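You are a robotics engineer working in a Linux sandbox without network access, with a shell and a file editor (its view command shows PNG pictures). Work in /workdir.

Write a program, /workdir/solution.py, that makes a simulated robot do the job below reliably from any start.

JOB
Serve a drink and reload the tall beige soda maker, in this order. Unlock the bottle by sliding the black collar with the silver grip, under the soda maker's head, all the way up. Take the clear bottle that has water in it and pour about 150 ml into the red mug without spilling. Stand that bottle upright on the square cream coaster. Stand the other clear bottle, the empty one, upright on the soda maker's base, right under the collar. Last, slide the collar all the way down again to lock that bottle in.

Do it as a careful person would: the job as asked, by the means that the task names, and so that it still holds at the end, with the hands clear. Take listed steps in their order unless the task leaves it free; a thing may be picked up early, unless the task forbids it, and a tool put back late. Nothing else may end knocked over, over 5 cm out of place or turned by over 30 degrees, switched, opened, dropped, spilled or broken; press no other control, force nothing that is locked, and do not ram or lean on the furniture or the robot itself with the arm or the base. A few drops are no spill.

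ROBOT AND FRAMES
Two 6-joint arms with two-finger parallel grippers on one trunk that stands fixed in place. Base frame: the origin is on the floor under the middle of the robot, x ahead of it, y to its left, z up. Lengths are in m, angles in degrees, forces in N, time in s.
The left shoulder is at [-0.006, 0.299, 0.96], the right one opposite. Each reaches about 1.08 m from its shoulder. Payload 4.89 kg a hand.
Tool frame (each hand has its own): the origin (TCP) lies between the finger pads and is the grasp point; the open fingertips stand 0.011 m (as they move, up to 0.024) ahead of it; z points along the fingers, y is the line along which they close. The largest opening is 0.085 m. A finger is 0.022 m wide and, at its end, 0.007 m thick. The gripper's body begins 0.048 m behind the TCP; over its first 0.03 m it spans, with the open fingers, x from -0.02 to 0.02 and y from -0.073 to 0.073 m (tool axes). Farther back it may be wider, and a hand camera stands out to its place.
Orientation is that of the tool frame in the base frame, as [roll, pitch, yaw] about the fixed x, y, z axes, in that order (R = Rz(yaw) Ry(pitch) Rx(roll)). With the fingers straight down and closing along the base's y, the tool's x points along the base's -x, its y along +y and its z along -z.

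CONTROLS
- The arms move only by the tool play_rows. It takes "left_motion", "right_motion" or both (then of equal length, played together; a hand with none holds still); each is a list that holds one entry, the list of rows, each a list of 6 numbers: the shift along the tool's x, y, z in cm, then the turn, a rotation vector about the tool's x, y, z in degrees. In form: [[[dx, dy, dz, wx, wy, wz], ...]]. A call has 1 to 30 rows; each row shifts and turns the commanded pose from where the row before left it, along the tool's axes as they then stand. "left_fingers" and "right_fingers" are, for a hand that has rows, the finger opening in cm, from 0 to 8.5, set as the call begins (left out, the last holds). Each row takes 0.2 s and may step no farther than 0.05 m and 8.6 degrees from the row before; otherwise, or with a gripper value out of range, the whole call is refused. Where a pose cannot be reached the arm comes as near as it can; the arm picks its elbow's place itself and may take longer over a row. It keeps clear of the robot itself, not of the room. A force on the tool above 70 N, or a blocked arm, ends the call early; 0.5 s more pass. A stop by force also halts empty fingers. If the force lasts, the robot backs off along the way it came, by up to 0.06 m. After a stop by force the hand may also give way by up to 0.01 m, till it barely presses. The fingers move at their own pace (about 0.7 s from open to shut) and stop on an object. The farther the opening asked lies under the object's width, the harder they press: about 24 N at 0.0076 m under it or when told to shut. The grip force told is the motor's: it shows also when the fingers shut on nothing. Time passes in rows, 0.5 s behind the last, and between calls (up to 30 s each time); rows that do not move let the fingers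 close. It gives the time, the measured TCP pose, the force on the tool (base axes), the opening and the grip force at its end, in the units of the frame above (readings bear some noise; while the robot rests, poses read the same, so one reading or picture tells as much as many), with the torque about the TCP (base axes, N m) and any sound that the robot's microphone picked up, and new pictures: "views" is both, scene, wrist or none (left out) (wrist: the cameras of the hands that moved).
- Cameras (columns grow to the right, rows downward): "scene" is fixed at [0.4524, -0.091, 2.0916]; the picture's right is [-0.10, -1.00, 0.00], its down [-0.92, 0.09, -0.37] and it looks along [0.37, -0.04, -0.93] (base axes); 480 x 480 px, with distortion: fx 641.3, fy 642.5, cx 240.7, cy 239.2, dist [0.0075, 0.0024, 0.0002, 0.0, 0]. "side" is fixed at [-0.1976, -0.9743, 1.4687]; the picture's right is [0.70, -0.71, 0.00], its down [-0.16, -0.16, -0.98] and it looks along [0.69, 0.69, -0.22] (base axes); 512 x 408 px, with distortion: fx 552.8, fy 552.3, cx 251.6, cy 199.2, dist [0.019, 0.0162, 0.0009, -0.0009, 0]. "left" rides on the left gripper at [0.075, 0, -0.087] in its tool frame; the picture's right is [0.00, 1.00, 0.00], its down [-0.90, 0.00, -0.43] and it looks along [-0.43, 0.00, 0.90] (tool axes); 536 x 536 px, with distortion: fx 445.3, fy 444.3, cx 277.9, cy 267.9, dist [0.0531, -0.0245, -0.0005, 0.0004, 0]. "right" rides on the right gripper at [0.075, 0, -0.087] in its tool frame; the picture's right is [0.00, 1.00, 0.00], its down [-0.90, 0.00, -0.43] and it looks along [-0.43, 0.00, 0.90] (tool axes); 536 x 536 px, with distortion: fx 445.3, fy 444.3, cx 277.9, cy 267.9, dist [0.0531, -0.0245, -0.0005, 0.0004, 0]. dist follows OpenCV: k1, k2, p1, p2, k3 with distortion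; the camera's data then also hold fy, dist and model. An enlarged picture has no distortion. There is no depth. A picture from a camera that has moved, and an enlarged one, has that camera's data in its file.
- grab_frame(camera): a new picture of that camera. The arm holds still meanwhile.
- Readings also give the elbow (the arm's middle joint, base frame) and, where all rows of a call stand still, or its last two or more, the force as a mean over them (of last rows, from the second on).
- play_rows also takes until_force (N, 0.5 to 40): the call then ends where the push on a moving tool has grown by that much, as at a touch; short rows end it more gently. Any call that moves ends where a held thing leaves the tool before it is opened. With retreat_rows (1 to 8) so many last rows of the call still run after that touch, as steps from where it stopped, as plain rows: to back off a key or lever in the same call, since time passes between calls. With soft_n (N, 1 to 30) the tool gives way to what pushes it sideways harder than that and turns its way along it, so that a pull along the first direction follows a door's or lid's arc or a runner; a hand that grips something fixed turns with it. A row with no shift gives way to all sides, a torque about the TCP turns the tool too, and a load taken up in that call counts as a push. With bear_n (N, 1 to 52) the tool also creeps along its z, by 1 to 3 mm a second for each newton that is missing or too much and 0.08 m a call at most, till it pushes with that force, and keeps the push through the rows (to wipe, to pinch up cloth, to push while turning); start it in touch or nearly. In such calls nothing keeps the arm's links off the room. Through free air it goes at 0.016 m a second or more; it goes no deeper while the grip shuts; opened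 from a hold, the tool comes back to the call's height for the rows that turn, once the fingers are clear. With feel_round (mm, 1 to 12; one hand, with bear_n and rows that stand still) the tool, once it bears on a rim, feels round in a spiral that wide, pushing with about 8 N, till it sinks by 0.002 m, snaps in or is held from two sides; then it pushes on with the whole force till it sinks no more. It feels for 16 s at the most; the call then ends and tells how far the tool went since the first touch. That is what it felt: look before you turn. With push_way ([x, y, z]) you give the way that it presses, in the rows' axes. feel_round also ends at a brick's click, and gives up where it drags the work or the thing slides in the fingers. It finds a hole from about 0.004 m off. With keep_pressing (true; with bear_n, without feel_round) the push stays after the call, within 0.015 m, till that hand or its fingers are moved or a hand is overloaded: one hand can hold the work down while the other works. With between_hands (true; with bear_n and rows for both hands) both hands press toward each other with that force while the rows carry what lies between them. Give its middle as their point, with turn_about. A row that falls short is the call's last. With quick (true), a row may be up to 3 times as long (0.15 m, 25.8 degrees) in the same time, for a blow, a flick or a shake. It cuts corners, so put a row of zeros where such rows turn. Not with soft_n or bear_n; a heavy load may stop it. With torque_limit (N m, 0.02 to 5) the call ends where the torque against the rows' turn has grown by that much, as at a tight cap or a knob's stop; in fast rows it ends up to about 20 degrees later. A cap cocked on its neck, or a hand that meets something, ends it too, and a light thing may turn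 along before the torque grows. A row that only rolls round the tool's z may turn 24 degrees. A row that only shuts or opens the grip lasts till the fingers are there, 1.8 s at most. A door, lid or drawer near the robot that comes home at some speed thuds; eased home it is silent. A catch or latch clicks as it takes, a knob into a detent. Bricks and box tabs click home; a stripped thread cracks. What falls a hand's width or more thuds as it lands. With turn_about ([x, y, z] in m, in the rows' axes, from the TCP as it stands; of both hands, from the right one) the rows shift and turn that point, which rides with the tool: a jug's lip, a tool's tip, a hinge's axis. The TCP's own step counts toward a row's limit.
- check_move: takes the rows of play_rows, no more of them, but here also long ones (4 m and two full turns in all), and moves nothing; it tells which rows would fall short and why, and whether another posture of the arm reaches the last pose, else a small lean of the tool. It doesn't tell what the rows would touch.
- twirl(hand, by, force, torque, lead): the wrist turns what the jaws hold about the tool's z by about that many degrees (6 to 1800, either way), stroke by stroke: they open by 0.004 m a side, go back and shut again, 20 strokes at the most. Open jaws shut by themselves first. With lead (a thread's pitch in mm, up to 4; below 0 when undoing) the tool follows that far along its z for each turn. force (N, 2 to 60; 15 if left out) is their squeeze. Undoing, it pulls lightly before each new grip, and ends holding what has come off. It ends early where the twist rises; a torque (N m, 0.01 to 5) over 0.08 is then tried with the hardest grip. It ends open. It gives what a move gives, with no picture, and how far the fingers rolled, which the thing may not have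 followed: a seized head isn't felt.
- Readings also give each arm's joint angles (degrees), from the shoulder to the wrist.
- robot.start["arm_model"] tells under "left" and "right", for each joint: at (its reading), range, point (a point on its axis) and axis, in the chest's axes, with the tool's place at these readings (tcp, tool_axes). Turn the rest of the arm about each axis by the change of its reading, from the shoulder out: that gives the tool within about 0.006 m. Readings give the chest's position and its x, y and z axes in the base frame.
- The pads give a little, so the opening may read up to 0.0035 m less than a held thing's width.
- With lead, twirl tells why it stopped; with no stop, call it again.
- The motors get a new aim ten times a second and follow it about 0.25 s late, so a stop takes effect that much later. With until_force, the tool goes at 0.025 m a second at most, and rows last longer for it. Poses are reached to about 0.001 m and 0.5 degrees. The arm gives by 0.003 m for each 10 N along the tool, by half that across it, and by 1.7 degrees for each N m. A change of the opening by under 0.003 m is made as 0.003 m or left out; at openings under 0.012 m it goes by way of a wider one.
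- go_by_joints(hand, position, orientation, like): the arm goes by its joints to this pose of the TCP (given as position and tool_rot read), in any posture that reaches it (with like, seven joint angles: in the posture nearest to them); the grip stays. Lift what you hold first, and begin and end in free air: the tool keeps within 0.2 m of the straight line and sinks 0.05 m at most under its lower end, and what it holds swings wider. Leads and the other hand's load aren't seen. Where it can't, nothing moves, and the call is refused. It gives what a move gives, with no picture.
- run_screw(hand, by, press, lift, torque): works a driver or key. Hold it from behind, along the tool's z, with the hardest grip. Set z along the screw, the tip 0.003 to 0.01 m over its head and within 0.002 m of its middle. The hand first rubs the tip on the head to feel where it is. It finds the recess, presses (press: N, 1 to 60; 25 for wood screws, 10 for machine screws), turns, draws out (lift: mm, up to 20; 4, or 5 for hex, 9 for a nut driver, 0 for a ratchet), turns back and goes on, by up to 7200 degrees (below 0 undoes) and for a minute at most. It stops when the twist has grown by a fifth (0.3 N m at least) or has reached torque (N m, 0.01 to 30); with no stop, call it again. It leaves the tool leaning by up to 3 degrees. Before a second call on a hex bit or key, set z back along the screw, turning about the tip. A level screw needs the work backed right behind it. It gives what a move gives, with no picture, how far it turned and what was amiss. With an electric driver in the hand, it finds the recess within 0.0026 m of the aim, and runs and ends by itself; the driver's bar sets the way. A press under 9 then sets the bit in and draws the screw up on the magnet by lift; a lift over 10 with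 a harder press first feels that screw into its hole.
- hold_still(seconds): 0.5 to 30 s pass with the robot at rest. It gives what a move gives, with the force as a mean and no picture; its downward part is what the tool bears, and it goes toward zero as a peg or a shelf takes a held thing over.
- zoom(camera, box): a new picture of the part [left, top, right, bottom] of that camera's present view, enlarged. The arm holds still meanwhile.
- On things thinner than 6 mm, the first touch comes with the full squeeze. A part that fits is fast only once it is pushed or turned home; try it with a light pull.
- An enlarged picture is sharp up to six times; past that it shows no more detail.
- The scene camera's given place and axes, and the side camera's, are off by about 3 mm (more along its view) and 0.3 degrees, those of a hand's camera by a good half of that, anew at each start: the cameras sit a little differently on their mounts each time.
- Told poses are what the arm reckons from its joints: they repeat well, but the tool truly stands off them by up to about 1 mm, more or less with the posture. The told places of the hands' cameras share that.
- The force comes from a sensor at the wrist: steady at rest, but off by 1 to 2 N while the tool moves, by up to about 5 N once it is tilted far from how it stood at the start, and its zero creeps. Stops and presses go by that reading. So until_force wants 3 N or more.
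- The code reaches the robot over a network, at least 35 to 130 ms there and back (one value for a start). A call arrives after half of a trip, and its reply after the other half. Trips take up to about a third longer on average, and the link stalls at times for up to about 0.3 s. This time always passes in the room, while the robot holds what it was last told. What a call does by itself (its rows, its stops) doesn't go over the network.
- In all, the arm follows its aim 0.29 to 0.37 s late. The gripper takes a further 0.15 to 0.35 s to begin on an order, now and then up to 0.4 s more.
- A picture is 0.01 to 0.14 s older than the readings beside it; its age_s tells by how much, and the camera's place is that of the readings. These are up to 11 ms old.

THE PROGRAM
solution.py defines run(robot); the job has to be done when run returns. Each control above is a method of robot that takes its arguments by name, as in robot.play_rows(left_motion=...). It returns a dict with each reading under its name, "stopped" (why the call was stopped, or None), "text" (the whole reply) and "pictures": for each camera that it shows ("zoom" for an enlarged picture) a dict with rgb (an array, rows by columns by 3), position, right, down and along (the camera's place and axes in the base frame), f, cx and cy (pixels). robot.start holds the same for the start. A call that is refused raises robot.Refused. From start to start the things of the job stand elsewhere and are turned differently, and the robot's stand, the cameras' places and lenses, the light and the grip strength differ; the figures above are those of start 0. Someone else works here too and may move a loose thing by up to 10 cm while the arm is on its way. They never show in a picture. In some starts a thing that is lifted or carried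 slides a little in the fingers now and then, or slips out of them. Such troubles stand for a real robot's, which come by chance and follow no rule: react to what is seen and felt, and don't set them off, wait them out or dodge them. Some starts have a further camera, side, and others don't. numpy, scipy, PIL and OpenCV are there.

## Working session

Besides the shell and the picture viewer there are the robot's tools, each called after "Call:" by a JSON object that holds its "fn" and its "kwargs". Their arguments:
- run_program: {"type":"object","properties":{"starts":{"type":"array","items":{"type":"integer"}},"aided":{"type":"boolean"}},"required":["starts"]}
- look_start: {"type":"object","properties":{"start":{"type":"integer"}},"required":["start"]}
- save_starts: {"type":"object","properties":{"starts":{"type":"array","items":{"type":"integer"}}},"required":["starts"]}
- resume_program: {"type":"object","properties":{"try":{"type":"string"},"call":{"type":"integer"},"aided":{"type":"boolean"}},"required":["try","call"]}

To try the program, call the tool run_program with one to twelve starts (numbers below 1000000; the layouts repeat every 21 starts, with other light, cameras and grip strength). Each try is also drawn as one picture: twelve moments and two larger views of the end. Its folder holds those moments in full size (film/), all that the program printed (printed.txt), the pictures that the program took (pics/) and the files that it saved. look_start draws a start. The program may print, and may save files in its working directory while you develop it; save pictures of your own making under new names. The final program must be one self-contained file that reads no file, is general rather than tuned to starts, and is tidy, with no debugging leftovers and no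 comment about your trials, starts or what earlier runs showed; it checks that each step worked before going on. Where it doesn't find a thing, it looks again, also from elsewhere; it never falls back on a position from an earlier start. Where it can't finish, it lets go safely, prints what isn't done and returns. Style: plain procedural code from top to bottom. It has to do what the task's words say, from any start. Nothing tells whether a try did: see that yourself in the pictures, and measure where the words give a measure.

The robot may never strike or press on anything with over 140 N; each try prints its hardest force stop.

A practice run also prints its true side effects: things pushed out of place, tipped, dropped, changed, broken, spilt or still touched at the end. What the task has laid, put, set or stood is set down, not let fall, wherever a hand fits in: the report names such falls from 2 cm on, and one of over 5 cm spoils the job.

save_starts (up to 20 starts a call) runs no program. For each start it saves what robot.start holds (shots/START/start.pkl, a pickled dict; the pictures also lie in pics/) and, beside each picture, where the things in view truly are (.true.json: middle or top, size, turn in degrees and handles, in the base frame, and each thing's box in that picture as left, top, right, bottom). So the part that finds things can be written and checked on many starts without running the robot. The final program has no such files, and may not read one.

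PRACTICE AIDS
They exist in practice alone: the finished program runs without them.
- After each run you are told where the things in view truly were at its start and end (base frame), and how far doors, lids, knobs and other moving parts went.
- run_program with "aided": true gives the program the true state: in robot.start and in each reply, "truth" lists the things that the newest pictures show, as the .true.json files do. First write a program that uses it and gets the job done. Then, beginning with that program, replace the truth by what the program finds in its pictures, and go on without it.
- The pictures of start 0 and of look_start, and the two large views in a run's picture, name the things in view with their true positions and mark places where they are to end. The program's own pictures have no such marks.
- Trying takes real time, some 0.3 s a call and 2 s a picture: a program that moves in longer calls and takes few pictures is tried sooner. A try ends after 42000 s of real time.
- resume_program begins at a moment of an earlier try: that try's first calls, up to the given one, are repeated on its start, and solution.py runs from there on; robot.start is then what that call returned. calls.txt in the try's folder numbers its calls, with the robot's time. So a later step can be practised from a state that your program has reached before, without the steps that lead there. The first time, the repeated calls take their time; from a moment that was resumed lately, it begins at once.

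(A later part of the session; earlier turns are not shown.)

Call:
{"fn": "run_program", "kwargs": {"starts": [0,1,2,3,4,5,7,8,9,10,11,37], "aided": true}}

```text
start 0: the program ran to its end; ended at 22 s after 12 calls; force stops 0; side effects: none; picture: runs/009_start0/film.png
truly, at the start (base frame, m): bottle collar middle [0.968, -0.024, 1.159], slid to 0.046 (shut 0.0, open 0.046); soda bottle middle [0.985, -0.024, 1.031], turned 0.0 degrees; mug middle [0.797, -0.325, 0.942], turned -32.0 degrees; transfer coaster middle [0.96, 0.119, 0.902], turned 42.0 degrees; soda bottle middle [1.035, -0.158, 1.011], turned -170.0 degrees; soda maker seat top [0.985, -0.024, 0.921], turned -90.0 degrees
truly, at the end (base frame, m): bottle collar middle [0.968, -0.024, 1.159], slid to 0.046 (shut 0.0, open 0.046); soda bottle middle [0.985, -0.024, 1.031], turned 0.0 degrees; mug middle [0.797, -0.325, 0.942], turned -32.0 degrees; transfer coaster middle [0.96, 0.119, 0.902], turned 42.0 degrees; soda bottle middle [1.035, -0.158, 1.011], turned -170.0 degrees; soda maker seat top [0.985, -0.024, 0.921], turned -90.0 degrees; citrus press lever middle [1.012, -0.3, 1.208], turned to -0.0 degrees (shut 0.0, open 60.0); glass middle [1.005, -0.3, 0.958], turned 0.0 degrees; citrus press middle [1.005, -0.3, 1.022], turned -90.0 degrees; soda maker middle [1.03, -0.024, 1.1], turned -90.0 degrees; soda maker gas key middle [1.0, -0.024, 1.304], slid to -0.0 (shut 0.0, open 0.008); orange half middle [0.93, -0.425, 0.919], turned 0.0 degrees; orange half middle [1.015, -0.425, 0.919], turned 0.0 degrees; baking counter first fourth drawer middle [0.845, -0.075, 0.736], slid to 0.0 (shut 0.0, open 0.432)
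truly, parts that move: bottle collar slides from 0 (shut) to 46 (open) mm: 46 at the start, 46 to 46 on the way, 46 at the end; soda maker gas key slides from 0 (shut) to 8 (open) mm: -0 at the start, -0 to -0 on the way, -0 at the end; citrus press lever turns from 0 (shut) to 60 (open) degrees: -0 at the start, -0 to -0 on the way, -0 at the end; baking counter first fourth drawer slides from 0 (shut) to 432 (open) mm: 0 at the start, 0 to 0 on the way, 0 at the end

start 1: the program ran to its end; ended at 21 s after 12 calls; force stops 0; side effects: none; picture: runs/009_start1/film.png
truly, at the start (base frame, m): bottle collar middle [0.908, 0.07, 1.159], slid to 0.046 (shut 0.0, open 0.046); soda bottle middle [0.925, 0.07, 1.031], turned 0.0 degrees; mug middle [0.717, -0.392, 0.942], turned -91.0 degrees; transfer coaster middle [0.704, 0.066, 0.902], turned -62.0 degrees; soda bottle middle [0.796, -0.081, 1.011], turned -129.0 degrees; soda maker seat top [0.925, 0.07, 0.921], turned -90.0 degrees
truly, at the end (base frame, m): bottle collar middle [0.908, 0.07, 1.159], slid to 0.046 (shut 0.0, open 0.046); soda bottle middle [0.925, 0.07, 1.031], turned 0.0 degrees; mug middle [0.717, -0.392, 0.942], turned -91.0 degrees; transfer coaster middle [0.704, 0.066, 0.902], turned -62.0 degrees; soda bottle middle [0.796, -0.081, 1.011], turned -129.0 degrees; soda maker seat top [0.925, 0.07, 0.921], turned -90.0 degrees; soda maker gas key middle [0.94, 0.07, 1.304], slid to -0.0 (shut 0.0, open 0.008); citrus press lever middle [1.012, -0.25, 1.208], turned to -0.0 degrees (shut 0.0, open 60.0); soda maker middle [0.97, 0.07, 1.1], turned -90.0 degrees; glass middle [1.005, -0.25, 0.958], turned 0.0 degrees; orange half middle [0.93, -0.375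, 0.919], turned 0.0 degrees; milk jug middle [0.689, -0.538, 0.963], turned -160.0 degrees
truly, parts that move: bottle collar slides from 0 (shut) to 46 (open) mm: 46 at the start, 46 to 46 on the way, 46 at the end; soda maker gas key slides from 0 (shut) to 8 (open) mm: -0 at the start, -0 to -0 on the way, -0 at the end; citrus press lever turns from 0 (shut) to 60 (open) degrees: -0 at the start, -0 to -0 on the way, -0 at the end

start 2: the program ran to its end; ended at 20 s after 12 calls; force stops 0; side effects: none; picture: runs/009_start2/film.png
truly, at the start (base frame, m): bottle collar middle [0.918, 0.02, 1.159], slid to 0.046 (shut 0.0, open 0.046); soda bottle middle [0.935, 0.02, 1.031], turned 0.0 degrees; mug middle [0.704, -0.091, 0.942], turned -67.0 degrees; transfer coaster middle [0.751, 0.087, 0.902], turned 156.0 degrees; soda bottle middle [0.974, -0.117, 1.011], turned -66.0 degrees; soda maker seat top [0.935, 0.02, 0.921], turned -90.0 degrees
truly, at the end (base frame, m): bottle collar middle [0.918, 0.02, 1.159], slid to 0.046 (shut 0.0, open 0.046); soda bottle middle [0.935, 0.02, 1.031], turned 0.0 degrees; mug middle [0.704, -0.091, 0.942], turned -67.0 degrees; transfer coaster middle [0.751, 0.087, 0.902], turned 156.0 degrees; soda bottle middle [0.974, -0.117, 1.011], turned -66.0 degrees; soda maker seat top [0.935, 0.02, 0.921], turned -90.0 degrees; citrus press lever middle [1.012, -0.3, 1.208], turned to -0.0 degrees (shut 0.0, open 60.0); soda maker middle [0.98, 0.02, 1.1], turned -90.0 degrees; soda maker gas key middle [0.95, 0.02, 1.304], slid to -0.0 (shut 0.0, open 0.008); glass middle [1.005, -0.3, 0.958], turned 0.0 degrees; citrus press middle [1.005, -0.3, 1.022], turned -90.0 degrees;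 orange half middle [0.93, -0.425, 0.919], turned 0.0 degrees; orange half middle [1.015, -0.425, 0.919], turned 0.0 degrees; baking counter first fourth drawer middle [0.845, -0.075, 0.736], slid to 0.0 (shut 0.0, open 0.432)
truly, parts that move: bottle collar slides from 0 (shut) to 46 (open) mm: 46 at the start, 46 to 46 on the way, 46 at the end; soda maker gas key slides from 0 (shut) to 8 (open) mm: -0 at the start, -0 to -0 on the way, -0 at the end; citrus press lever turns from 0 (shut) to 60 (open) degrees: -0 at the start, -0 to -0 on the way, -0 at the end; baking counter first fourth drawer slides from 0 (shut) to 432 (open) mm: 0 at the start, 0 to 0 on the way, 0 at the end

start 3: the program ran to its end; ended at 23 s after 12 calls; force stops 0; side effects: none; picture: runs/009_start3/film.png
truly, at the start (base frame, m): bottle collar middle [1.018, 0.07, 1.159], slid to 0.046 (shut 0.0, open 0.046); soda bottle middle [1.035, 0.07, 1.031], turned 0.0 degrees; mug middle [0.802, -0.242, 0.942], turned 99.0 degrees; transfer coaster middle [0.723, 0.13, 0.902], turned 57.0 degrees; soda bottle middle [0.896, -0.035, 1.011], turned -92.0 degrees; soda maker seat top [1.035, 0.07, 0.921], turned -90.0 degrees
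truly, at the end (base frame, m): bottle collar middle [1.018, 0.07, 1.159], slid to 0.046 (shut 0.0, open 0.046); soda bottle middle [1.035, 0.07, 1.031], turned 0.0 degrees; mug middle [0.802, -0.242, 0.942], turned 99.0 degrees; transfer coaster middle [0.723, 0.13, 0.902], turned 57.0 degrees; soda bottle middle [0.896, -0.035, 1.011], turned -92.0 degrees; soda maker seat top [1.035, 0.07, 0.921], turned -90.0 degrees; citrus press lever middle [1.012, -0.25, 1.208], turned to -0.0 degrees (shut 0.0, open 60.0); glass middle [1.005, -0.25, 0.958], turned 0.0 degrees; citrus press middle [1.005, -0.25, 1.022], turned -90.0 degrees; soda maker gas key middle [1.05, 0.07, 1.304], slid to -0.0 (shut 0.0, open 0.008); baking counter first fourth drawer middle [0.845, -0.025, 0.736], slid to 0.0 (shut 0.0, open 0.432); orange half middle [0.93, -0.375, 0.919], turned 0.0 degrees; soda maker middle [1.08, 0.07, 1.1], turned -90.0 degrees
truly, parts that move: bottle collar slides from 0 (shut) to 46 (open) mm: 46 at the start, 46 to 46 on the way, 46 at the end; soda maker gas key slides from 0 (shut) to 8 (open) mm: -0 at the start, -0 to -0 on the way, -0 at the end; coffee mill crank turns from 0 (shut) to 360 (open) degrees: -0 at the start, -0 to -0 on the way, -0 at the end; citrus press lever turns from 0 (shut) to 60 (open) degrees: -0 at the start, -0 to -0 on the way, -0 at the end; baking counter first fourth drawer slides from 0 (shut) to 432 (open) mm: 0 at the start, 0 to 0 on the way, 0 at the end

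start 4: the program ran to its end; ended at 22 s after 12 calls; force stops 0; side effects: none; picture: runs/009_start4/film.png
truly, at the start (base frame, m): bottle collar middle [0.968, 0.091, 1.159], slid to 0.046 (shut 0.0, open 0.046); soda bottle middle [0.985, 0.091, 1.031], turned 0.0 degrees; mug middle [0.765, -0.267, 0.942], turned -16.0 degrees; transfer coaster middle [0.807, 0.102, 0.902], turned -160.0 degrees; soda bottle middle [1.026, -0.031, 1.011], turned 169.0 degrees; soda maker seat top [0.985, 0.091, 0.921], turned -90.0 degrees
truly, at the end (base frame, m): bottle collar middle [0.968, 0.091, 1.159], slid to 0.046 (shut 0.0, open 0.046); soda bottle middle [0.985, 0.091, 1.031], turned 0.0 degrees; mug middle [0.765, -0.267, 0.942], turned -16.0 degrees; transfer coaster middle [0.807, 0.102, 0.902], turned -160.0 degrees; soda bottle middle [1.026, -0.031, 1.011], turned 169.0 degrees; soda maker seat top [0.985, 0.091, 0.921], turned -90.0 degrees; soda maker middle [1.03, 0.091, 1.1], turned -90.0 degrees; soda maker gas key middle [1.0, 0.091, 1.304], slid to -0.0 (shut 0.0, open 0.008); citrus press lever middle [1.012, -0.3, 1.208], turned to -0.0 degrees (shut 0.0, open 60.0); glass middle [1.005, -0.3, 0.958], turned 0.0 degrees; citrus press middle [1.005, -0.3, 1.022], turned -90.0 degrees; baking counter first fourth drawer middle [0.845, -0.075, 0.736], slid to 0.0 (shut 0.0, open 0.432); orange half middle [0.93, -0.425, 0.919], turned 0.0 degrees; orange half middle [1.015, -0.425, 0.919], turned 0.0 degrees
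truly, parts that move: bottle collar slides from 0 (shut) to 46 (open) mm: 46 at the start, 46 to 46 on the way, 46 at the end; soda maker gas key slides from 0 (shut) to 8 (open) mm: -0 at the start, -0 to -0 on the way, -0 at the end; coffee mill crank turns from 0 (shut) to 360 (open) degrees: -0 at the start, -0 to -0 on the way, -0 at the end; citrus press lever turns from 0 (shut) to 60 (open) degrees: -0 at the start, -0 to -0 on the way, -0 at the end; baking counter first fourth drawer slides from 0 (shut) to 432 (open) mm: 0 at the start, 0 to 0 on the way, 0 at the end

start 5: the program ran to its end; ended at 21 s after 12 calls; force stops 0; side effects: none; picture: runs/009_start5/film.png
truly, at the start (base frame, m): bottle collar middle [0.924, 0.07, 1.159], slid to 0.046 (shut 0.0, open 0.046); soda bottle middle [0.941, 0.07, 1.031], turned 0.0 degrees; mug middle [0.762, -0.303, 0.942], turned 67.0 degrees; transfer coaster middle [0.665, 0.128, 0.902], turned -3.0 degrees; soda bottle middle [0.897, -0.073, 1.011], turned -115.0 degrees; soda maker seat top [0.941, 0.07, 0.921], turned -90.0 degrees
truly, at the end (base frame, m): bottle collar middle [0.924, 0.07, 1.159], slid to 0.046 (shut 0.0, open 0.046); soda bottle middle [0.941, 0.07, 1.031], turned 0.0 degrees; mug middle [0.762, -0.303, 0.942], turned 67.0 degrees; transfer coaster middle [0.665, 0.128, 0.902], turned -3.0 degrees; soda bottle middle [0.897, -0.073, 1.011], turned -115.0 degrees; soda maker seat top [0.941, 0.07, 0.921], turned -90.0 degrees; citrus press lever middle [1.012, -0.25, 1.208], turned to -0.0 degrees (shut 0.0, open 60.0); soda maker gas key middle [0.956, 0.07, 1.304], slid to -0.0 (shut 0.0, open 0.008); soda maker middle [0.986, 0.07, 1.1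], turned -90.0 degrees; glass middle [1.005, -0.25, 0.958], turned 0.0 degrees; citrus press middle [1.005, -0.25, 1.022], turned -90.0 degrees; orange half middle [0.93, -0.375, 0.919], turned 0.0 degrees; baking counter first fourth drawer middle [0.845, -0.025, 0.736], slid to 0.0 (shut 0.0, open 0.432); orange half middle [1.015, -0.375, 0.919], turned 0.0 degrees; milk jug middle [0.705, -0.538, 0.963], turned -160.0 degrees
truly, parts that move: bottle collar slides from 0 (shut) to 46 (open) mm: 46 at the start, 46 to 46 on the way, 46 at the end; soda maker gas key slides from 0 (shut) to 8 (open) mm: -0 at the start, -0 to -0 on the way, -0 at the end; citrus press lever turns from 0 (shut) to 60 (open) degrees: -0 at the start, -0 to -0 on the way, -0 at the end; baking counter first fourth drawer slides from 0 (shut) to 432 (open) mm: 0 at the start, 0 to 0 on the way, 0 at the end

start 7: the program ran to its end; ended at 22 s after 12 calls; force stops 0; side effects: none; picture: runs/009_start7/film.png
truly, at the start (base frame, m): bottle collar middle [0.968, 0.012, 1.159], slid to 0.046 (shut 0.0, open 0.046); soda bottle middle [0.985, 0.012, 1.031], turned 0.0 degrees; mug middle [0.684, -0.072, 0.942], turned 146.0 degrees; transfer coaster middle [0.785, 0.093, 0.902], turned 89.0 degrees; soda bottle middle [0.859, -0.062, 1.011], turned 90.0 degrees; soda maker seat top [0.985, 0.012, 0.921], turned -90.0 degrees
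truly, at the end (base frame, m): bottle collar middle [0.968, 0.012, 1.159], slid to 0.046 (shut 0.0, open 0.046); soda bottle middle [0.985, 0.012, 1.031], turned 0.0 degrees; mug middle [0.684, -0.072, 0.942], turned 146.0 degrees; transfer coaster middle [0.785, 0.093, 0.902], turned 89.0 degrees; soda bottle middle [0.859, -0.062, 1.011], turned 90.0 degrees; soda maker seat top [0.985, 0.012, 0.921], turned -90.0 degrees; citrus press lever middle [1.012, -0.25, 1.208], turned to -0.0 degrees (shut 0.0, open 60.0); soda maker gas key middle [1.0, 0.012, 1.304], slid to -0.0 (shut 0.0, open 0.008); glass middle [1.005, -0.25, 0.958], turned 0.0 degrees; soda maker middle [1.03, 0.012, 1.1], turned -90.0 degrees; citrus press middle [1.005, -0.25, 1.022], turned -90.0 degrees; orange half middle [0.93, -0.375, 0.919], turned 0.0 degrees; baking counter first fourth drawer middle [0.845, -0.025, 0.736], slid to 0.0 (shut 0.0, open 0.432)
truly, parts that move: bottle collar slides from 0 (shut) to 46 (open) mm: 46 at the start, 46 to 46 on the way, 46 at the end; soda maker gas key slides from 0 (shut) to 8 (open) mm: -0 at the start, -0 to -0 on the way, -0 at the end; citrus press lever turns from 0 (shut) to 60 (open) degrees: -0 at the start, -0 to -0 on the way, -0 at the end; baking counter first fourth drawer slides from 0 (shut) to 432 (open) mm: 0 at the start, 0 to 0 on the way, 0 at the end

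start 8: the program ran to its end; ended at 20 s after 12 calls; force stops 0; side effects: none; picture: runs/009_start8/film.png
truly, at the start (base frame, m): bottle collar middle [0.926, 0.02, 1.159], slid to 0.046 (shut 0.0, open 0.046); soda bottle middle [0.943, 0.02, 1.031], turned 0.0 degrees; mug middle [0.736, -0.314, 0.942], turned 35.0 degrees; transfer coaster middle [0.74, 0.072, 0.902], turned -119.0 degrees; soda bottle middle [0.902, -0.147, 1.011], turned 27.0 degrees; soda maker seat top [0.943, 0.02, 0.921], turned -90.0 degrees
truly, at the end (base frame, m): bottle collar middle [0.926, 0.02, 1.159], slid to 0.046 (shut 0.0, open 0.046); soda bottle middle [0.943, 0.02, 1.031], turned 0.0 degrees; mug middle [0.736, -0.314, 0.942], turned 35.0 degrees; transfer coaster middle [0.74, 0.072, 0.902], turned -119.0 degrees; soda bottle middle [0.902, -0.147, 1.011], turned 27.0 degrees; soda maker seat top [0.943, 0.02, 0.921], turned -90.0 degrees; citrus press lever middle [1.012, -0.3, 1.208], turned to -0.0 degrees (shut 0.0, open 60.0); glass middle [1.005, -0.3, 0.958], turned 0.0 degrees; soda maker gas key middle [0.958, 0.02, 1.304], slid to -0.0 (shut 0.0, open 0.008); citrus press middle [1.005, -0.3, 1.022], turned -90.0 degrees; soda maker middle [0.988, 0.02, 1.1], turned -90.0 degrees; orange half middle [0.93, -0.425, 0.919], turned 0.0 degrees; baking counter first fourth drawer middle [0.845, -0.075, 0.736], slid to 0.0 (shut 0.0, open 0.432); orange half middle [1.015, -0.425, 0.919], turned 0.0 degrees; milk jug middle [0.707, -0.588, 0.963], turned -160.0 degrees
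truly, parts that move: bottle collar slides from 0 (shut) to 46 (open) mm: 46 at the start, 46 to 46 on the way, 46 at the end; soda maker gas key slides from 0 (shut) to 8 (open) mm: -0 at the start, -0 to -0 on the way, -0 at the end; citrus press lever turns from 0 (shut) to 60 (open) degrees: -0 at the start, -0 to -0 on the way, -0 at the end; baking counter first fourth drawer slides from 0 (shut) to 432 (open) mm: 0 at the start, 0 to 0 on the way, 0 at the end

start 9: the program ran to its end; ended at 21 s after 12 calls; force stops 0; side effects: none; picture: runs/009_start9/film.png
truly, at the start (base frame, m): bottle collar middle [0.968, -0.029, 1.159], slid to 0.046 (shut 0.0, open 0.046); soda bottle middle [0.985, -0.029, 1.031], turned 0.0 degrees; mug middle [0.74, -0.17, 0.942], turned -81.0 degrees; transfer coaster middle [0.782, 0.121, 0.902], turned -84.0 degrees; soda bottle middle [0.862, -0.127, 1.011], turned 90.0 degrees; soda maker seat top [0.985, -0.029, 0.921], turned -90.0 degrees
truly, at the end (base frame, m): bottle collar middle [0.968, -0.029, 1.159], slid to 0.046 (shut 0.0, open 0.046); soda bottle middle [0.985, -0.029, 1.031], turned 0.0 degrees; mug middle [0.74, -0.17, 0.942], turned -81.0 degrees; transfer coaster middle [0.782, 0.121, 0.902], turned -84.0 degrees; soda bottle middle [0.862, -0.127, 1.011], turned 90.0 degrees; soda maker seat top [0.985, -0.029, 0.921], turned -90.0 degrees; citrus press lever middle [1.012, -0.3, 1.208], turned to -0.0 degrees (shut 0.0, open 60.0); glass middle [1.005, -0.3, 0.958], turned 0.0 degrees; soda maker gas key middle [1.0, -0.029, 1.304], slid to -0.0 (shut 0.0, open 0.008); citrus press middle [1.005, -0.3, 1.022], turned -90.0 degrees; soda maker middle [1.03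, -0.029, 1.1], turned -90.0 degrees; orange half middle [0.93, -0.425, 0.919], turned 0.0 degrees; baking counter first fourth drawer middle [0.845, -0.075, 0.736], slid to 0.0 (shut 0.0, open 0.432)
truly, parts that move: bottle collar slides from 0 (shut) to 46 (open) mm: 46 at the start, 46 to 46 on the way, 46 at the end; soda maker gas key slides from 0 (shut) to 8 (open) mm: -0 at the start, -0 to -0 on the way, -0 at the end; citrus press lever turns from 0 (shut) to 60 (open) degrees: -0 at the start, -0 to -0 on the way, -0 at the end; baking counter first fourth drawer slides from 0 (shut) to 432 (open) mm: 0 at the start, 0 to 0 on the way, 0 at the end

start 10: the program ran to its end; ended at 22 s after 12 calls; force stops 0; side effects: none; picture: runs/009_start10/film.png
truly, at the start (base frame, m): bottle collar middle [0.968, 0.074, 1.159], slid to 0.046 (shut 0.0, open 0.046); soda bottle middle [0.985, 0.074, 1.031], turned 0.0 degrees; mug middle [0.787, -0.359, 0.942], turned -91.0 degrees; transfer coaster middle [0.759, 0.175, 0.902], turned 115.0 degrees; soda bottle middle [1.028, -0.046, 1.011], turned -2.0 degrees; soda maker seat top [0.985, 0.074, 0.921], turned -90.0 degrees
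truly, at the end (base frame, m): bottle collar middle [0.968, 0.074, 1.159], slid to 0.046 (shut 0.0, open 0.046); soda bottle middle [0.985, 0.074, 1.031], turned 0.0 degrees; mug middle [0.787, -0.359, 0.942], turned -91.0 degrees; transfer coaster middle [0.759, 0.175, 0.902], turned 115.0 degrees; soda bottle middle [1.028, -0.046, 1.011], turned -2.0 degrees; soda maker seat top [0.985, 0.074, 0.921], turned -90.0 degrees; citrus press lever middle [1.012, -0.2, 1.208], turned to -0.0 degrees (shut 0.0, open 60.0); glass middle [1.005, -0.2, 0.958], turned 0.0 degrees; citrus press middle [1.005, -0.2, 1.022], turned -90.0 degrees; soda maker middle [1.03, 0.074, 1.1], turned -90.0 degrees; soda maker gas key middle [1.0, 0.074, 1.304], slid to -0.0 (shut 0.0, open 0.008); orange half middle [0.93, -0.325, 0.919], turned 0.0 degrees; orange half middle [1.015, -0.325, 0.919], turned 0.0 degrees; baking counter first fourth drawer middle [0.845, 0.025, 0.736], slid to 0.0 (shut 0.0, open 0.432)
truly, parts that move: bottle collar slides from 0 (shut) to 46 (open) mm: 46 at the start, 46 to 46 on the way, 46 at the end; soda maker gas key slides from 0 (shut) to 8 (open) mm: -0 at the start, -0 to -0 on the way, -0 at the end; citrus press lever turns from 0 (shut) to 60 (open) degrees: -0 at the start, -0 to -0 on the way, -0 at the end; baking counter first fourth drawer slides from 0 (shut) to 432 (open) mm: 0 at the start, 0 to 0 on the way, 0 at the end

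start 11: the program ran to its end; ended at 23 s after 12 calls; force stops 0; side effects: none; picture: runs/009_start11/film.png
truly, at the start (base frame, m): bottle collar middle [0.968, 0.15, 1.159], slid to 0.046 (shut 0.0, open 0.046); soda bottle middle [0.985, 0.15, 1.031], turned 0.0 degrees; mug middle [0.833, -0.064, 0.942], turned -3.0 degrees; transfer coaster middle [0.705, 0.104, 0.902], turned -161.0 degrees; soda bottle middle [1.027, -0.018, 1.011], turned -20.0 degrees; soda maker seat top [0.985, 0.15, 0.921], turned -90.0 degrees
truly, at the end (base frame, m): bottle collar middle [0.968, 0.15, 1.159], slid to 0.046 (shut 0.0, open 0.046); soda bottle middle [0.985, 0.15, 1.031], turned 0.0 degrees; mug middle [0.833, -0.064, 0.942], turned -3.0 degrees; transfer coaster middle [0.705, 0.104, 0.902], turned -161.0 degrees; soda bottle middle [1.027, -0.018, 1.011], turned -20.0 degrees; soda maker seat top [0.985, 0.15, 0.921], turned -90.0 degrees; citrus press lever middle [1.012, -0.2, 1.208], turned to -0.0 degrees (shut 0.0, open 60.0); glass middle [1.005, -0.2, 0.958], turned 0.0 degrees; citrus press middle [1.005, -0.2, 1.022], turned -90.0 degrees; soda maker middle [1.03, 0.15, 1.1], turned -90.0 degrees; soda maker gas key middle [1.0, 0.15, 1.304], slid to -0.0 (shut 0.0, open 0.008); orange half middle [0.93, -0.325, 0.919], turned 0.0 degrees; orange half middle [1.015, -0.325, 0.919], turned 0.0 degrees; baking counter first fourth drawer middle [0.845, 0.025, 0.736], slid to 0.0 (shut 0.0, open 0.432); milk jug middle [0.749, -0.458, 0.963], turned -160.0 degrees
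truly, parts that move: bottle collar slides from 0 (shut) to 46 (open) mm: 46 at the start, 46 to 46 on the way, 46 at the end; soda maker gas key slides from 0 (shut) to 8 (open) mm: -0 at the start, -0 to -0 on the way, -0 at the end; coffee mill crank turns from 0 (shut) to 360 (open) degrees: -0 at the start, -0 to -0 on the way, -0 at the end; citrus press lever turns from 0 (shut) to 60 (open) degrees: -0 at the start, -0 to -0 on the way, -0 at the end; baking counter first fourth drawer slides from 0 (shut) to 432 (open) mm: 0 at the start, 0 to 0 on the way, 0 at the end

start 37: the program ran to its end; ended at 22 s after 12 calls; force stops 0; side effects: none; picture: runs/009_start37/film.png
truly, at the start (base frame, m): bottle collar middle [0.925, 0.02, 1.159], slid to 0.046 (shut 0.0, open 0.046); soda bottle middle [0.942, 0.02, 1.031], turned 0.0 degrees; mug middle [0.689, -0.223, 0.942], turned -69.0 degrees; transfer coaster middle [0.749, -0.078, 0.902], turned 16.0 degrees; soda bottle middle [0.94, -0.136, 1.011], turned -55.0 degrees; soda maker seat top [0.942, 0.02, 0.921], turned -90.0 degrees
truly, at the end (base frame, m): bottle collar middle [0.925, 0.02, 1.159], slid to 0.046 (shut 0.0, open 0.046); soda bottle middle [0.942, 0.02, 1.031], turned 0.0 degrees; mug middle [0.689, -0.223, 0.942], turned -69.0 degrees; transfer coaster middle [0.749, -0.078, 0.902], turned 16.0 degrees; soda bottle middle [0.94, -0.136, 1.011], turned -55.0 degrees; citrus press lever middle [1.012, -0.3, 1.208], turned to -0.0 degrees (shut 0.0, open 60.0); glass middle [1.005, -0.3, 0.958], turned 0.0 degrees; soda maker middle [0.987, 0.02, 1.1], turned -90.0 degrees; soda maker gas key middle [0.957, 0.02, 1.304], slid to -0.0 (shut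 0.0, open 0.008); citrus press middle [1.005, -0.3, 1.022], turned -90.0 degrees; baking counter first fourth drawer middle [0.845, -0.075, 0.736], slid to 0.0 (shut 0.0, open 0.432)
truly, parts that move: bottle collar slides from 0 (shut) to 46 (open) mm: 46 at the start, 46 to 46 on the way, 46 at the end; soda maker gas key slides from 0 (shut) to 8 (open) mm: -0 at the start, -0 to -0 on the way, -0 at the end; citrus press lever turns from 0 (shut) to 60 (open) degrees: -0 at the start, -0 to -0 on the way, -0 at the end; baking counter first fourth drawer slides from 0 (shut) to 432 (open) mm: 0 at the start, 0 to 0 on the way, 0 at the end
```

```bash
cd /workdir; ls; ls dev runs; cat dev/base.py; cat dev/cam.py; cat dev/grid.py
```

```text
dev
pics
runs
shots
solution.py
start0
dev:
base.py
cam.py
g.png
grid.py
kin.py
m1.png
m2.png
m3.png
mont.py
summ.py
t1.py

runs:
003_start6
004_start6
005_start6
006_start6
007_start19
008_start19
009_start0
009_start1
009_start10
009_start11
009_start2
009_start3
009_start37
009_start4
009_start5
009_start7
009_start8
009_start9
import numpy as np
from scipy.spatial.transform import Rotation as Rot
UP=np.array([0,0,1.0])
def rot(axis,deg): return Rot.from_rotvec(np.asarray(axis,float)*np.radians(deg)).as_matrix()
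def tool_axes(yaw,pitch=0,roll=0):
    """fingers point along heading yaw, pitched down by pitch, camera on top, rolled about z"""
    R0=np.array([[0,0,1],[0,-1,0],[1,0,0]],float)
    return rot(UP,yaw)@rot([0,1,0],pitch)@R0@rot(UP,roll)
def fk_model(m,chest,q):
    R=np.eye(3);t=np.zeros(3);pts=[]
    for i in range(7):
        p=np.array(m['point'][i]);a=np.array(m['axis'][i])
        pts.append(R@p+t+chest)
        if not a.any(): continue
        Ri=rot(a/np.linalg.norm(a),q[i]-m['at'][i])
        t=t+R@(p-Ri@p);R=R@Ri
    return R@np.array(m['tcp'])+t+chest,R@np.array(m['tool_axes']).T,np.array(pts)
L1,L2,OFF,D5,D6=0.425,0.392,0.134,0.1,0.242
def ik(hand,p,R,flip=True,base=None):
    s=1 if hand=='right' else -1
    M=np.diag([1,s,1.0])
    p=M@p;z=M@R[:,2];x=M@R[:,0]
    b=np.array([0.06,-0.42,0.96])
    w=p-D6*z-b
    r=np.hypot(w[0],w[1])
    if r<OFF+0.02: return None
    q1=np.arctan2(w[1],w[0])-np.arcsin(OFF/r)
    u=np.array([np.cos(q1),np.sin(q1),0]);n=np.array([-u[1],u[0],0])
    d=np.cross(z,n);sn=np.linalg.norm(d)
    if sn<1e-6: return None
    d/=sn
    if flip: d=-d
    q5=np.arctan2(-sn if flip else sn,z@n)
    w1=w-D5*d
    a,h=w1@u,w1[2];D=np.hypot(a,h)
    c=(D*D-L1*L1-L2*L2)/(2*L1*L2)
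    if abs(c)>1: return None
    q3=np.arccos(c);q2=np.arctan2(a,h)-np.arctan2(L2*np.sin(q3),L1+L2*c)
    q4=q2+q3-np.arctan2(-d[2],d@u)
    q4=(q4+np.radians(70))%(2*np.pi)-np.radians(70)
    q6=np.arctan2(np.cross(-d,x)@z,-d@x)
    return np.degrees([q1,q2,0,q3,q4,q5,q6])
import pickle
LOG=[]
S={}
def rpy(R): return list(Rot.from_matrix(R).as_euler('xyz',degrees=True))
def note(r,tag='',hand='left'):
    if 'left_position' in r: S.update(r)
    LOG.append((tag,r))
    if tag and 'left_position' in r:
        print(tag,'t',r['t'],r[hand+'_position'],r[hand+'_tool_rot'],'F',r.get(hand+'_mean force',r[hand+'_contact_force']),'M',r[hand+'_moment'],'w',r[hand+'_grip_width'],r[hand+'_grip_force'],r['stopped'],{k:v for k,v in r.items() if 'sound' in k or 'hear' in k})
    return r
def pose(hand): return np.array(S[hand+'_position']),Rot.from_euler('xyz',S[hand+'_tool_rot'],degrees=True).as_matrix()
def rows_for(start,poses):
    p,R=start;rows=[]
    for p2,R2 in poses:
        rows.append(list(R.T@(p2-p)*100)+list(np.degrees(Rot.from_matrix(R.T@R2).as_rotvec())));p,R=p2,R2
    return rows
def line(a,b,step=0.03,turn=6):
    w=Rot.from_matrix(a[1].T@b[1]).as_rotvec()
    n=int(max(1,np.ceil(1.5*max(np.linalg.norm(b[0]-a[0])/step,np.degrees(np.linalg.norm(w))/turn))))
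    s=np.arange(1,n+1)/n;s=s*s*(3-2*s)
    return [(a[0]+(b[0]-a[0])*k,a[1]@Rot.from_rotvec(w*k).as_matrix()) for k in s]
def play(robot,hand,poses,tag='',fingers=None,**kw):
    rows=rows_for(pose(hand),poses)
    for i in range(0,len(rows),30):
        a={hand+'_motion':[rows[i:i+30]]}
        if fingers is not None: a[hand+'_fingers']=fingers
        r=note(robot.play_rows(**a,**kw),tag,hand)
        if r['stopped']: break
    return r
def move(robot,hand,p,R,tag='',step=0.03,turn=6,**kw):
    return play(robot,hand,line(pose(hand),(np.array(p,float),R),step,turn),tag,**kw)
def grip(robot,hand,cm,tag='',n=1,**kw):
    return note(robot.play_rows(**{hand+'_motion':[[[0]*6]*n],hand+'_fingers':cm},**kw),tag,hand)
def joints(robot,hand,p,R,tag=''):
    return note(robot.go_by_joints(hand=hand,position=list(p),orientation=rpy(R),like=list(ik(hand,np.array(p),R))),tag,hand)
def snap(robot,cam,tag=''):
    r=note(robot.grab_frame(camera=cam)); 
    if tag: print(tag,[{k:v for k,v in t.items() if k not in('size','box','axis','moves','shut_open','handles')} for t in r.get('truth',[]) if 'bottle' in t['name'] or t['name']=='mug'])
    return r
import numpy as np,cv2,json
def load(f):
    c=json.load(open(f[:-4]+'.json'))
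    for k in('position','right','down','along','dist'):
        if k in c: c[k]=np.array(c[k])
    c['rgb']=cv2.imread(f)[:,:,::-1].copy(); return c
def project(c,P):
    d=np.asarray(P,float)-c['position']; z=d@c['along']; x=d@c['right']/z; y=d@c['down']/z
    if c.get('dist') is not None:
        k1,k2,p1,p2,k3=c['dist']; r=x*x+y*y; g=1+r*(k1+r*(k2+r*k3))
        x,y=x*g+2*p1*x*y+p2*(r+2*x*x),y*g+p1*(r+2*y*y)+2*p2*x*y
    return np.stack([c['cx']+c['f']*x,c['cy']+c.get('fy',c['f'])*y],-1)
def rect(c,o,a,b,ra,rb,res):
    A,B=np.meshgrid(np.arange(ra[0],ra[1],res),np.arange(rb[1],rb[0],-res))
    P=np.array(o)+A[...,None]*np.array(a)+B[...,None]*np.array(b)
    uv=project(c,P).astype(np.float32)
    return cv2.remap(c['rgb'],uv[...,0],uv[...,1],cv2.INTER_CUBIC)
def gridded(im,ra,rb,res,step=0.01):
    im=im[:,:,::-1].copy(); ov=im.copy()
    for v in np.arange(np.ceil(ra[0]/step)*step,ra[1],step):
        u=int(round((v-ra[0])/res)); cv2.line(ov,(u,0),(u,im.shape[0]),(0,255,255),1)
    for v in np.arange(np.ceil(rb[0]/step)*step,rb[1],step):
        u=int(round((rb[1]-v)/res)); cv2.line(ov,(0,u),(im.shape[1],u),(0,255,255),1)
    im=cv2.addWeighted(im,0.8,ov,0.2,0)
    for v in np.arange(np.ceil(ra[0]/step/2)*step*2,ra[1],step*2):
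        cv2.putText(im,'%d'%round(v*1000),(int((v-ra[0])/res),12),0,0.35,(0,255,255),1)
    for v in np.arange(np.ceil(rb[0]/step)*step,rb[1],step):
        cv2.putText(im,'%d'%round(v*1000),(0,int((rb[1]-v)/res)),0,0.35,(0,255,255),1)
    return im
import sys,cv2,numpy as np
out=sys.argv[1];n=int(sys.argv[2]);S=int(sys.argv[3]);ims=[]
for f in sys.argv[4:]:
    im=cv2.imread(f);sc=S/max(im.shape[:2]); im=cv2.resize(im,None,fx=sc,fy=sc,interpolation=cv2.INTER_AREA if sc<1 else cv2.INTER_CUBIC)
    o=np.zeros((S,S,3),np.uint8); o[:im.shape[0],:im.shape[1]]=im[:S,:S]
    cv2.putText(o,f.split('/')[-1][:-4],(5,18),0,0.5,(0,255,255),1); ims.append(o)
while len(ims)%n: ims.append(np.zeros_like(ims[0]))
cv2.imwrite(out,np.vstack([np.hstack(ims[i:i+n]) for i in range(0,len(ims),n)]))
```

```bash
cd /workdir; cat solution.py | sed -n '/^def run/,$p'; ls runs/009_start0 runs/009_start0/pics; cat runs/009_start0/truth.json | head -100
```

```text
def run(robot):
    note(robot.start)
    joints(robot,'left',[0.46,0.17,1.40],tool_axes(-15,20))
    joints(robot,'right',[0.46,-0.2,1.40],tool_axes(0,20))
    T={}
    for c in('left','right','scene'):
        r=note(robot.grab_frame(camera=c))
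        for t in r['truth']: T[t['name']+(str(round(t['foot_top_z'][0],2)) if t['name']=='soda bottle' else '')]=t
    seat=np.array(T['soda bottle0.92']['centre']); e=np.array(T['soda bottle0.9']['centre'])
    def look(h,at,yaw,d,z):
        R=tool_axes(yaw); p=np.array([at[0],at[1],z])-d*R[:,2]
        move(robot,h,p,R,step=0.048,turn=8); note(robot.grab_frame(camera=h))
    look('left',seat,-15,0.2,1.2)
    move(robot,'left',[0.46,0.17,1.40],tool_axes(-15,20),step=0.048,turn=8)
    look('right',seat,25,0.22,1.21)
    look('right',e,15,0.17,1.12)
    import json
    json.dump(T,open('truth.json','w'))
runs/009_start0:
calls.txt
film
film.png
pics
printed.txt
solution.py
truth.json

runs/009_start0/pics:
000_left.json
000_left.png
000_right.json
000_right.png
000_scene.json
000_scene.png
000_side.json
000_side.png
004_left.json
004_left.png
005_right.json
005_right.png
006_scene.json
006_scene.png
008_left.json
008_left.png
012_right.json
012_right.png
015_right.json
015_right.png
{"bottle collar": {"name": "bottle collar", "centre": [0.968, -0.024, 1.159], "handles": [[0.927, -0.024, 1.164]], "moves": "slides", "axis": [0.0, 0.0, -1.0], "now": 0.046, "shut_open": [0.0, 0.046]}, "soda bottle0.92": {"name": "soda bottle", "centre": [0.985, -0.024, 1.031], "size": [0.08, 0.076, 0.223], "yaw": 0.0, "tilt": 0, "foot_top_z": [0.92, 1.143]}, "mug": {"name": "mug", "centre": [0.797, -0.325, 0.942], "size": [0.116, 0.076, 0.085], "yaw": -32.0, "tilt": 0, "foot_top_z": [0.9, 0.985]}, "transfer coaster": {"name": "transfer coaster", "centre": [0.96, 0.119, 0.902], "size": [0.09, 0.09, 0.005], "yaw": 42.0, "tilt": 0, "foot_top_z": [0.9, 0.905]}, "soda bottle0.9": {"name": "soda bottle", "centre": [1.035, -0.158, 1.011], "size": [0.08, 0.076, 0.223], "yaw": -170.0, "tilt": 0, "foot_top_z":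 [0.9, 1.123]}, "soda maker seat": {"name": "soda maker seat", "top": [0.985, -0.024, 0.921], "size": [0.084, 0.084], "yaw": -90.0}}
```

```bash
cd /workdir; python dev/grid.py dev/g.png 3 536 runs/009_start0/pics/{004_left,005_right,006_scene,008_left,012_right,015_right}.png; ls runs/009_start7/pics; python dev/grid.py dev/g2.png 3 536 $(ls runs/009_start7/pics/*.png | grep -v 000_)
```

```text
000_left.json
000_left.png
000_right.json
000_right.png
000_scene.json
000_scene.png
000_side.json
000_side.png
004_left.json
004_left.png
005_right.json
005_right.png
006_scene.json
006_scene.png
008_left.json
008_left.png
012_right.json
012_right.png
015_right.json
015_right.png
```

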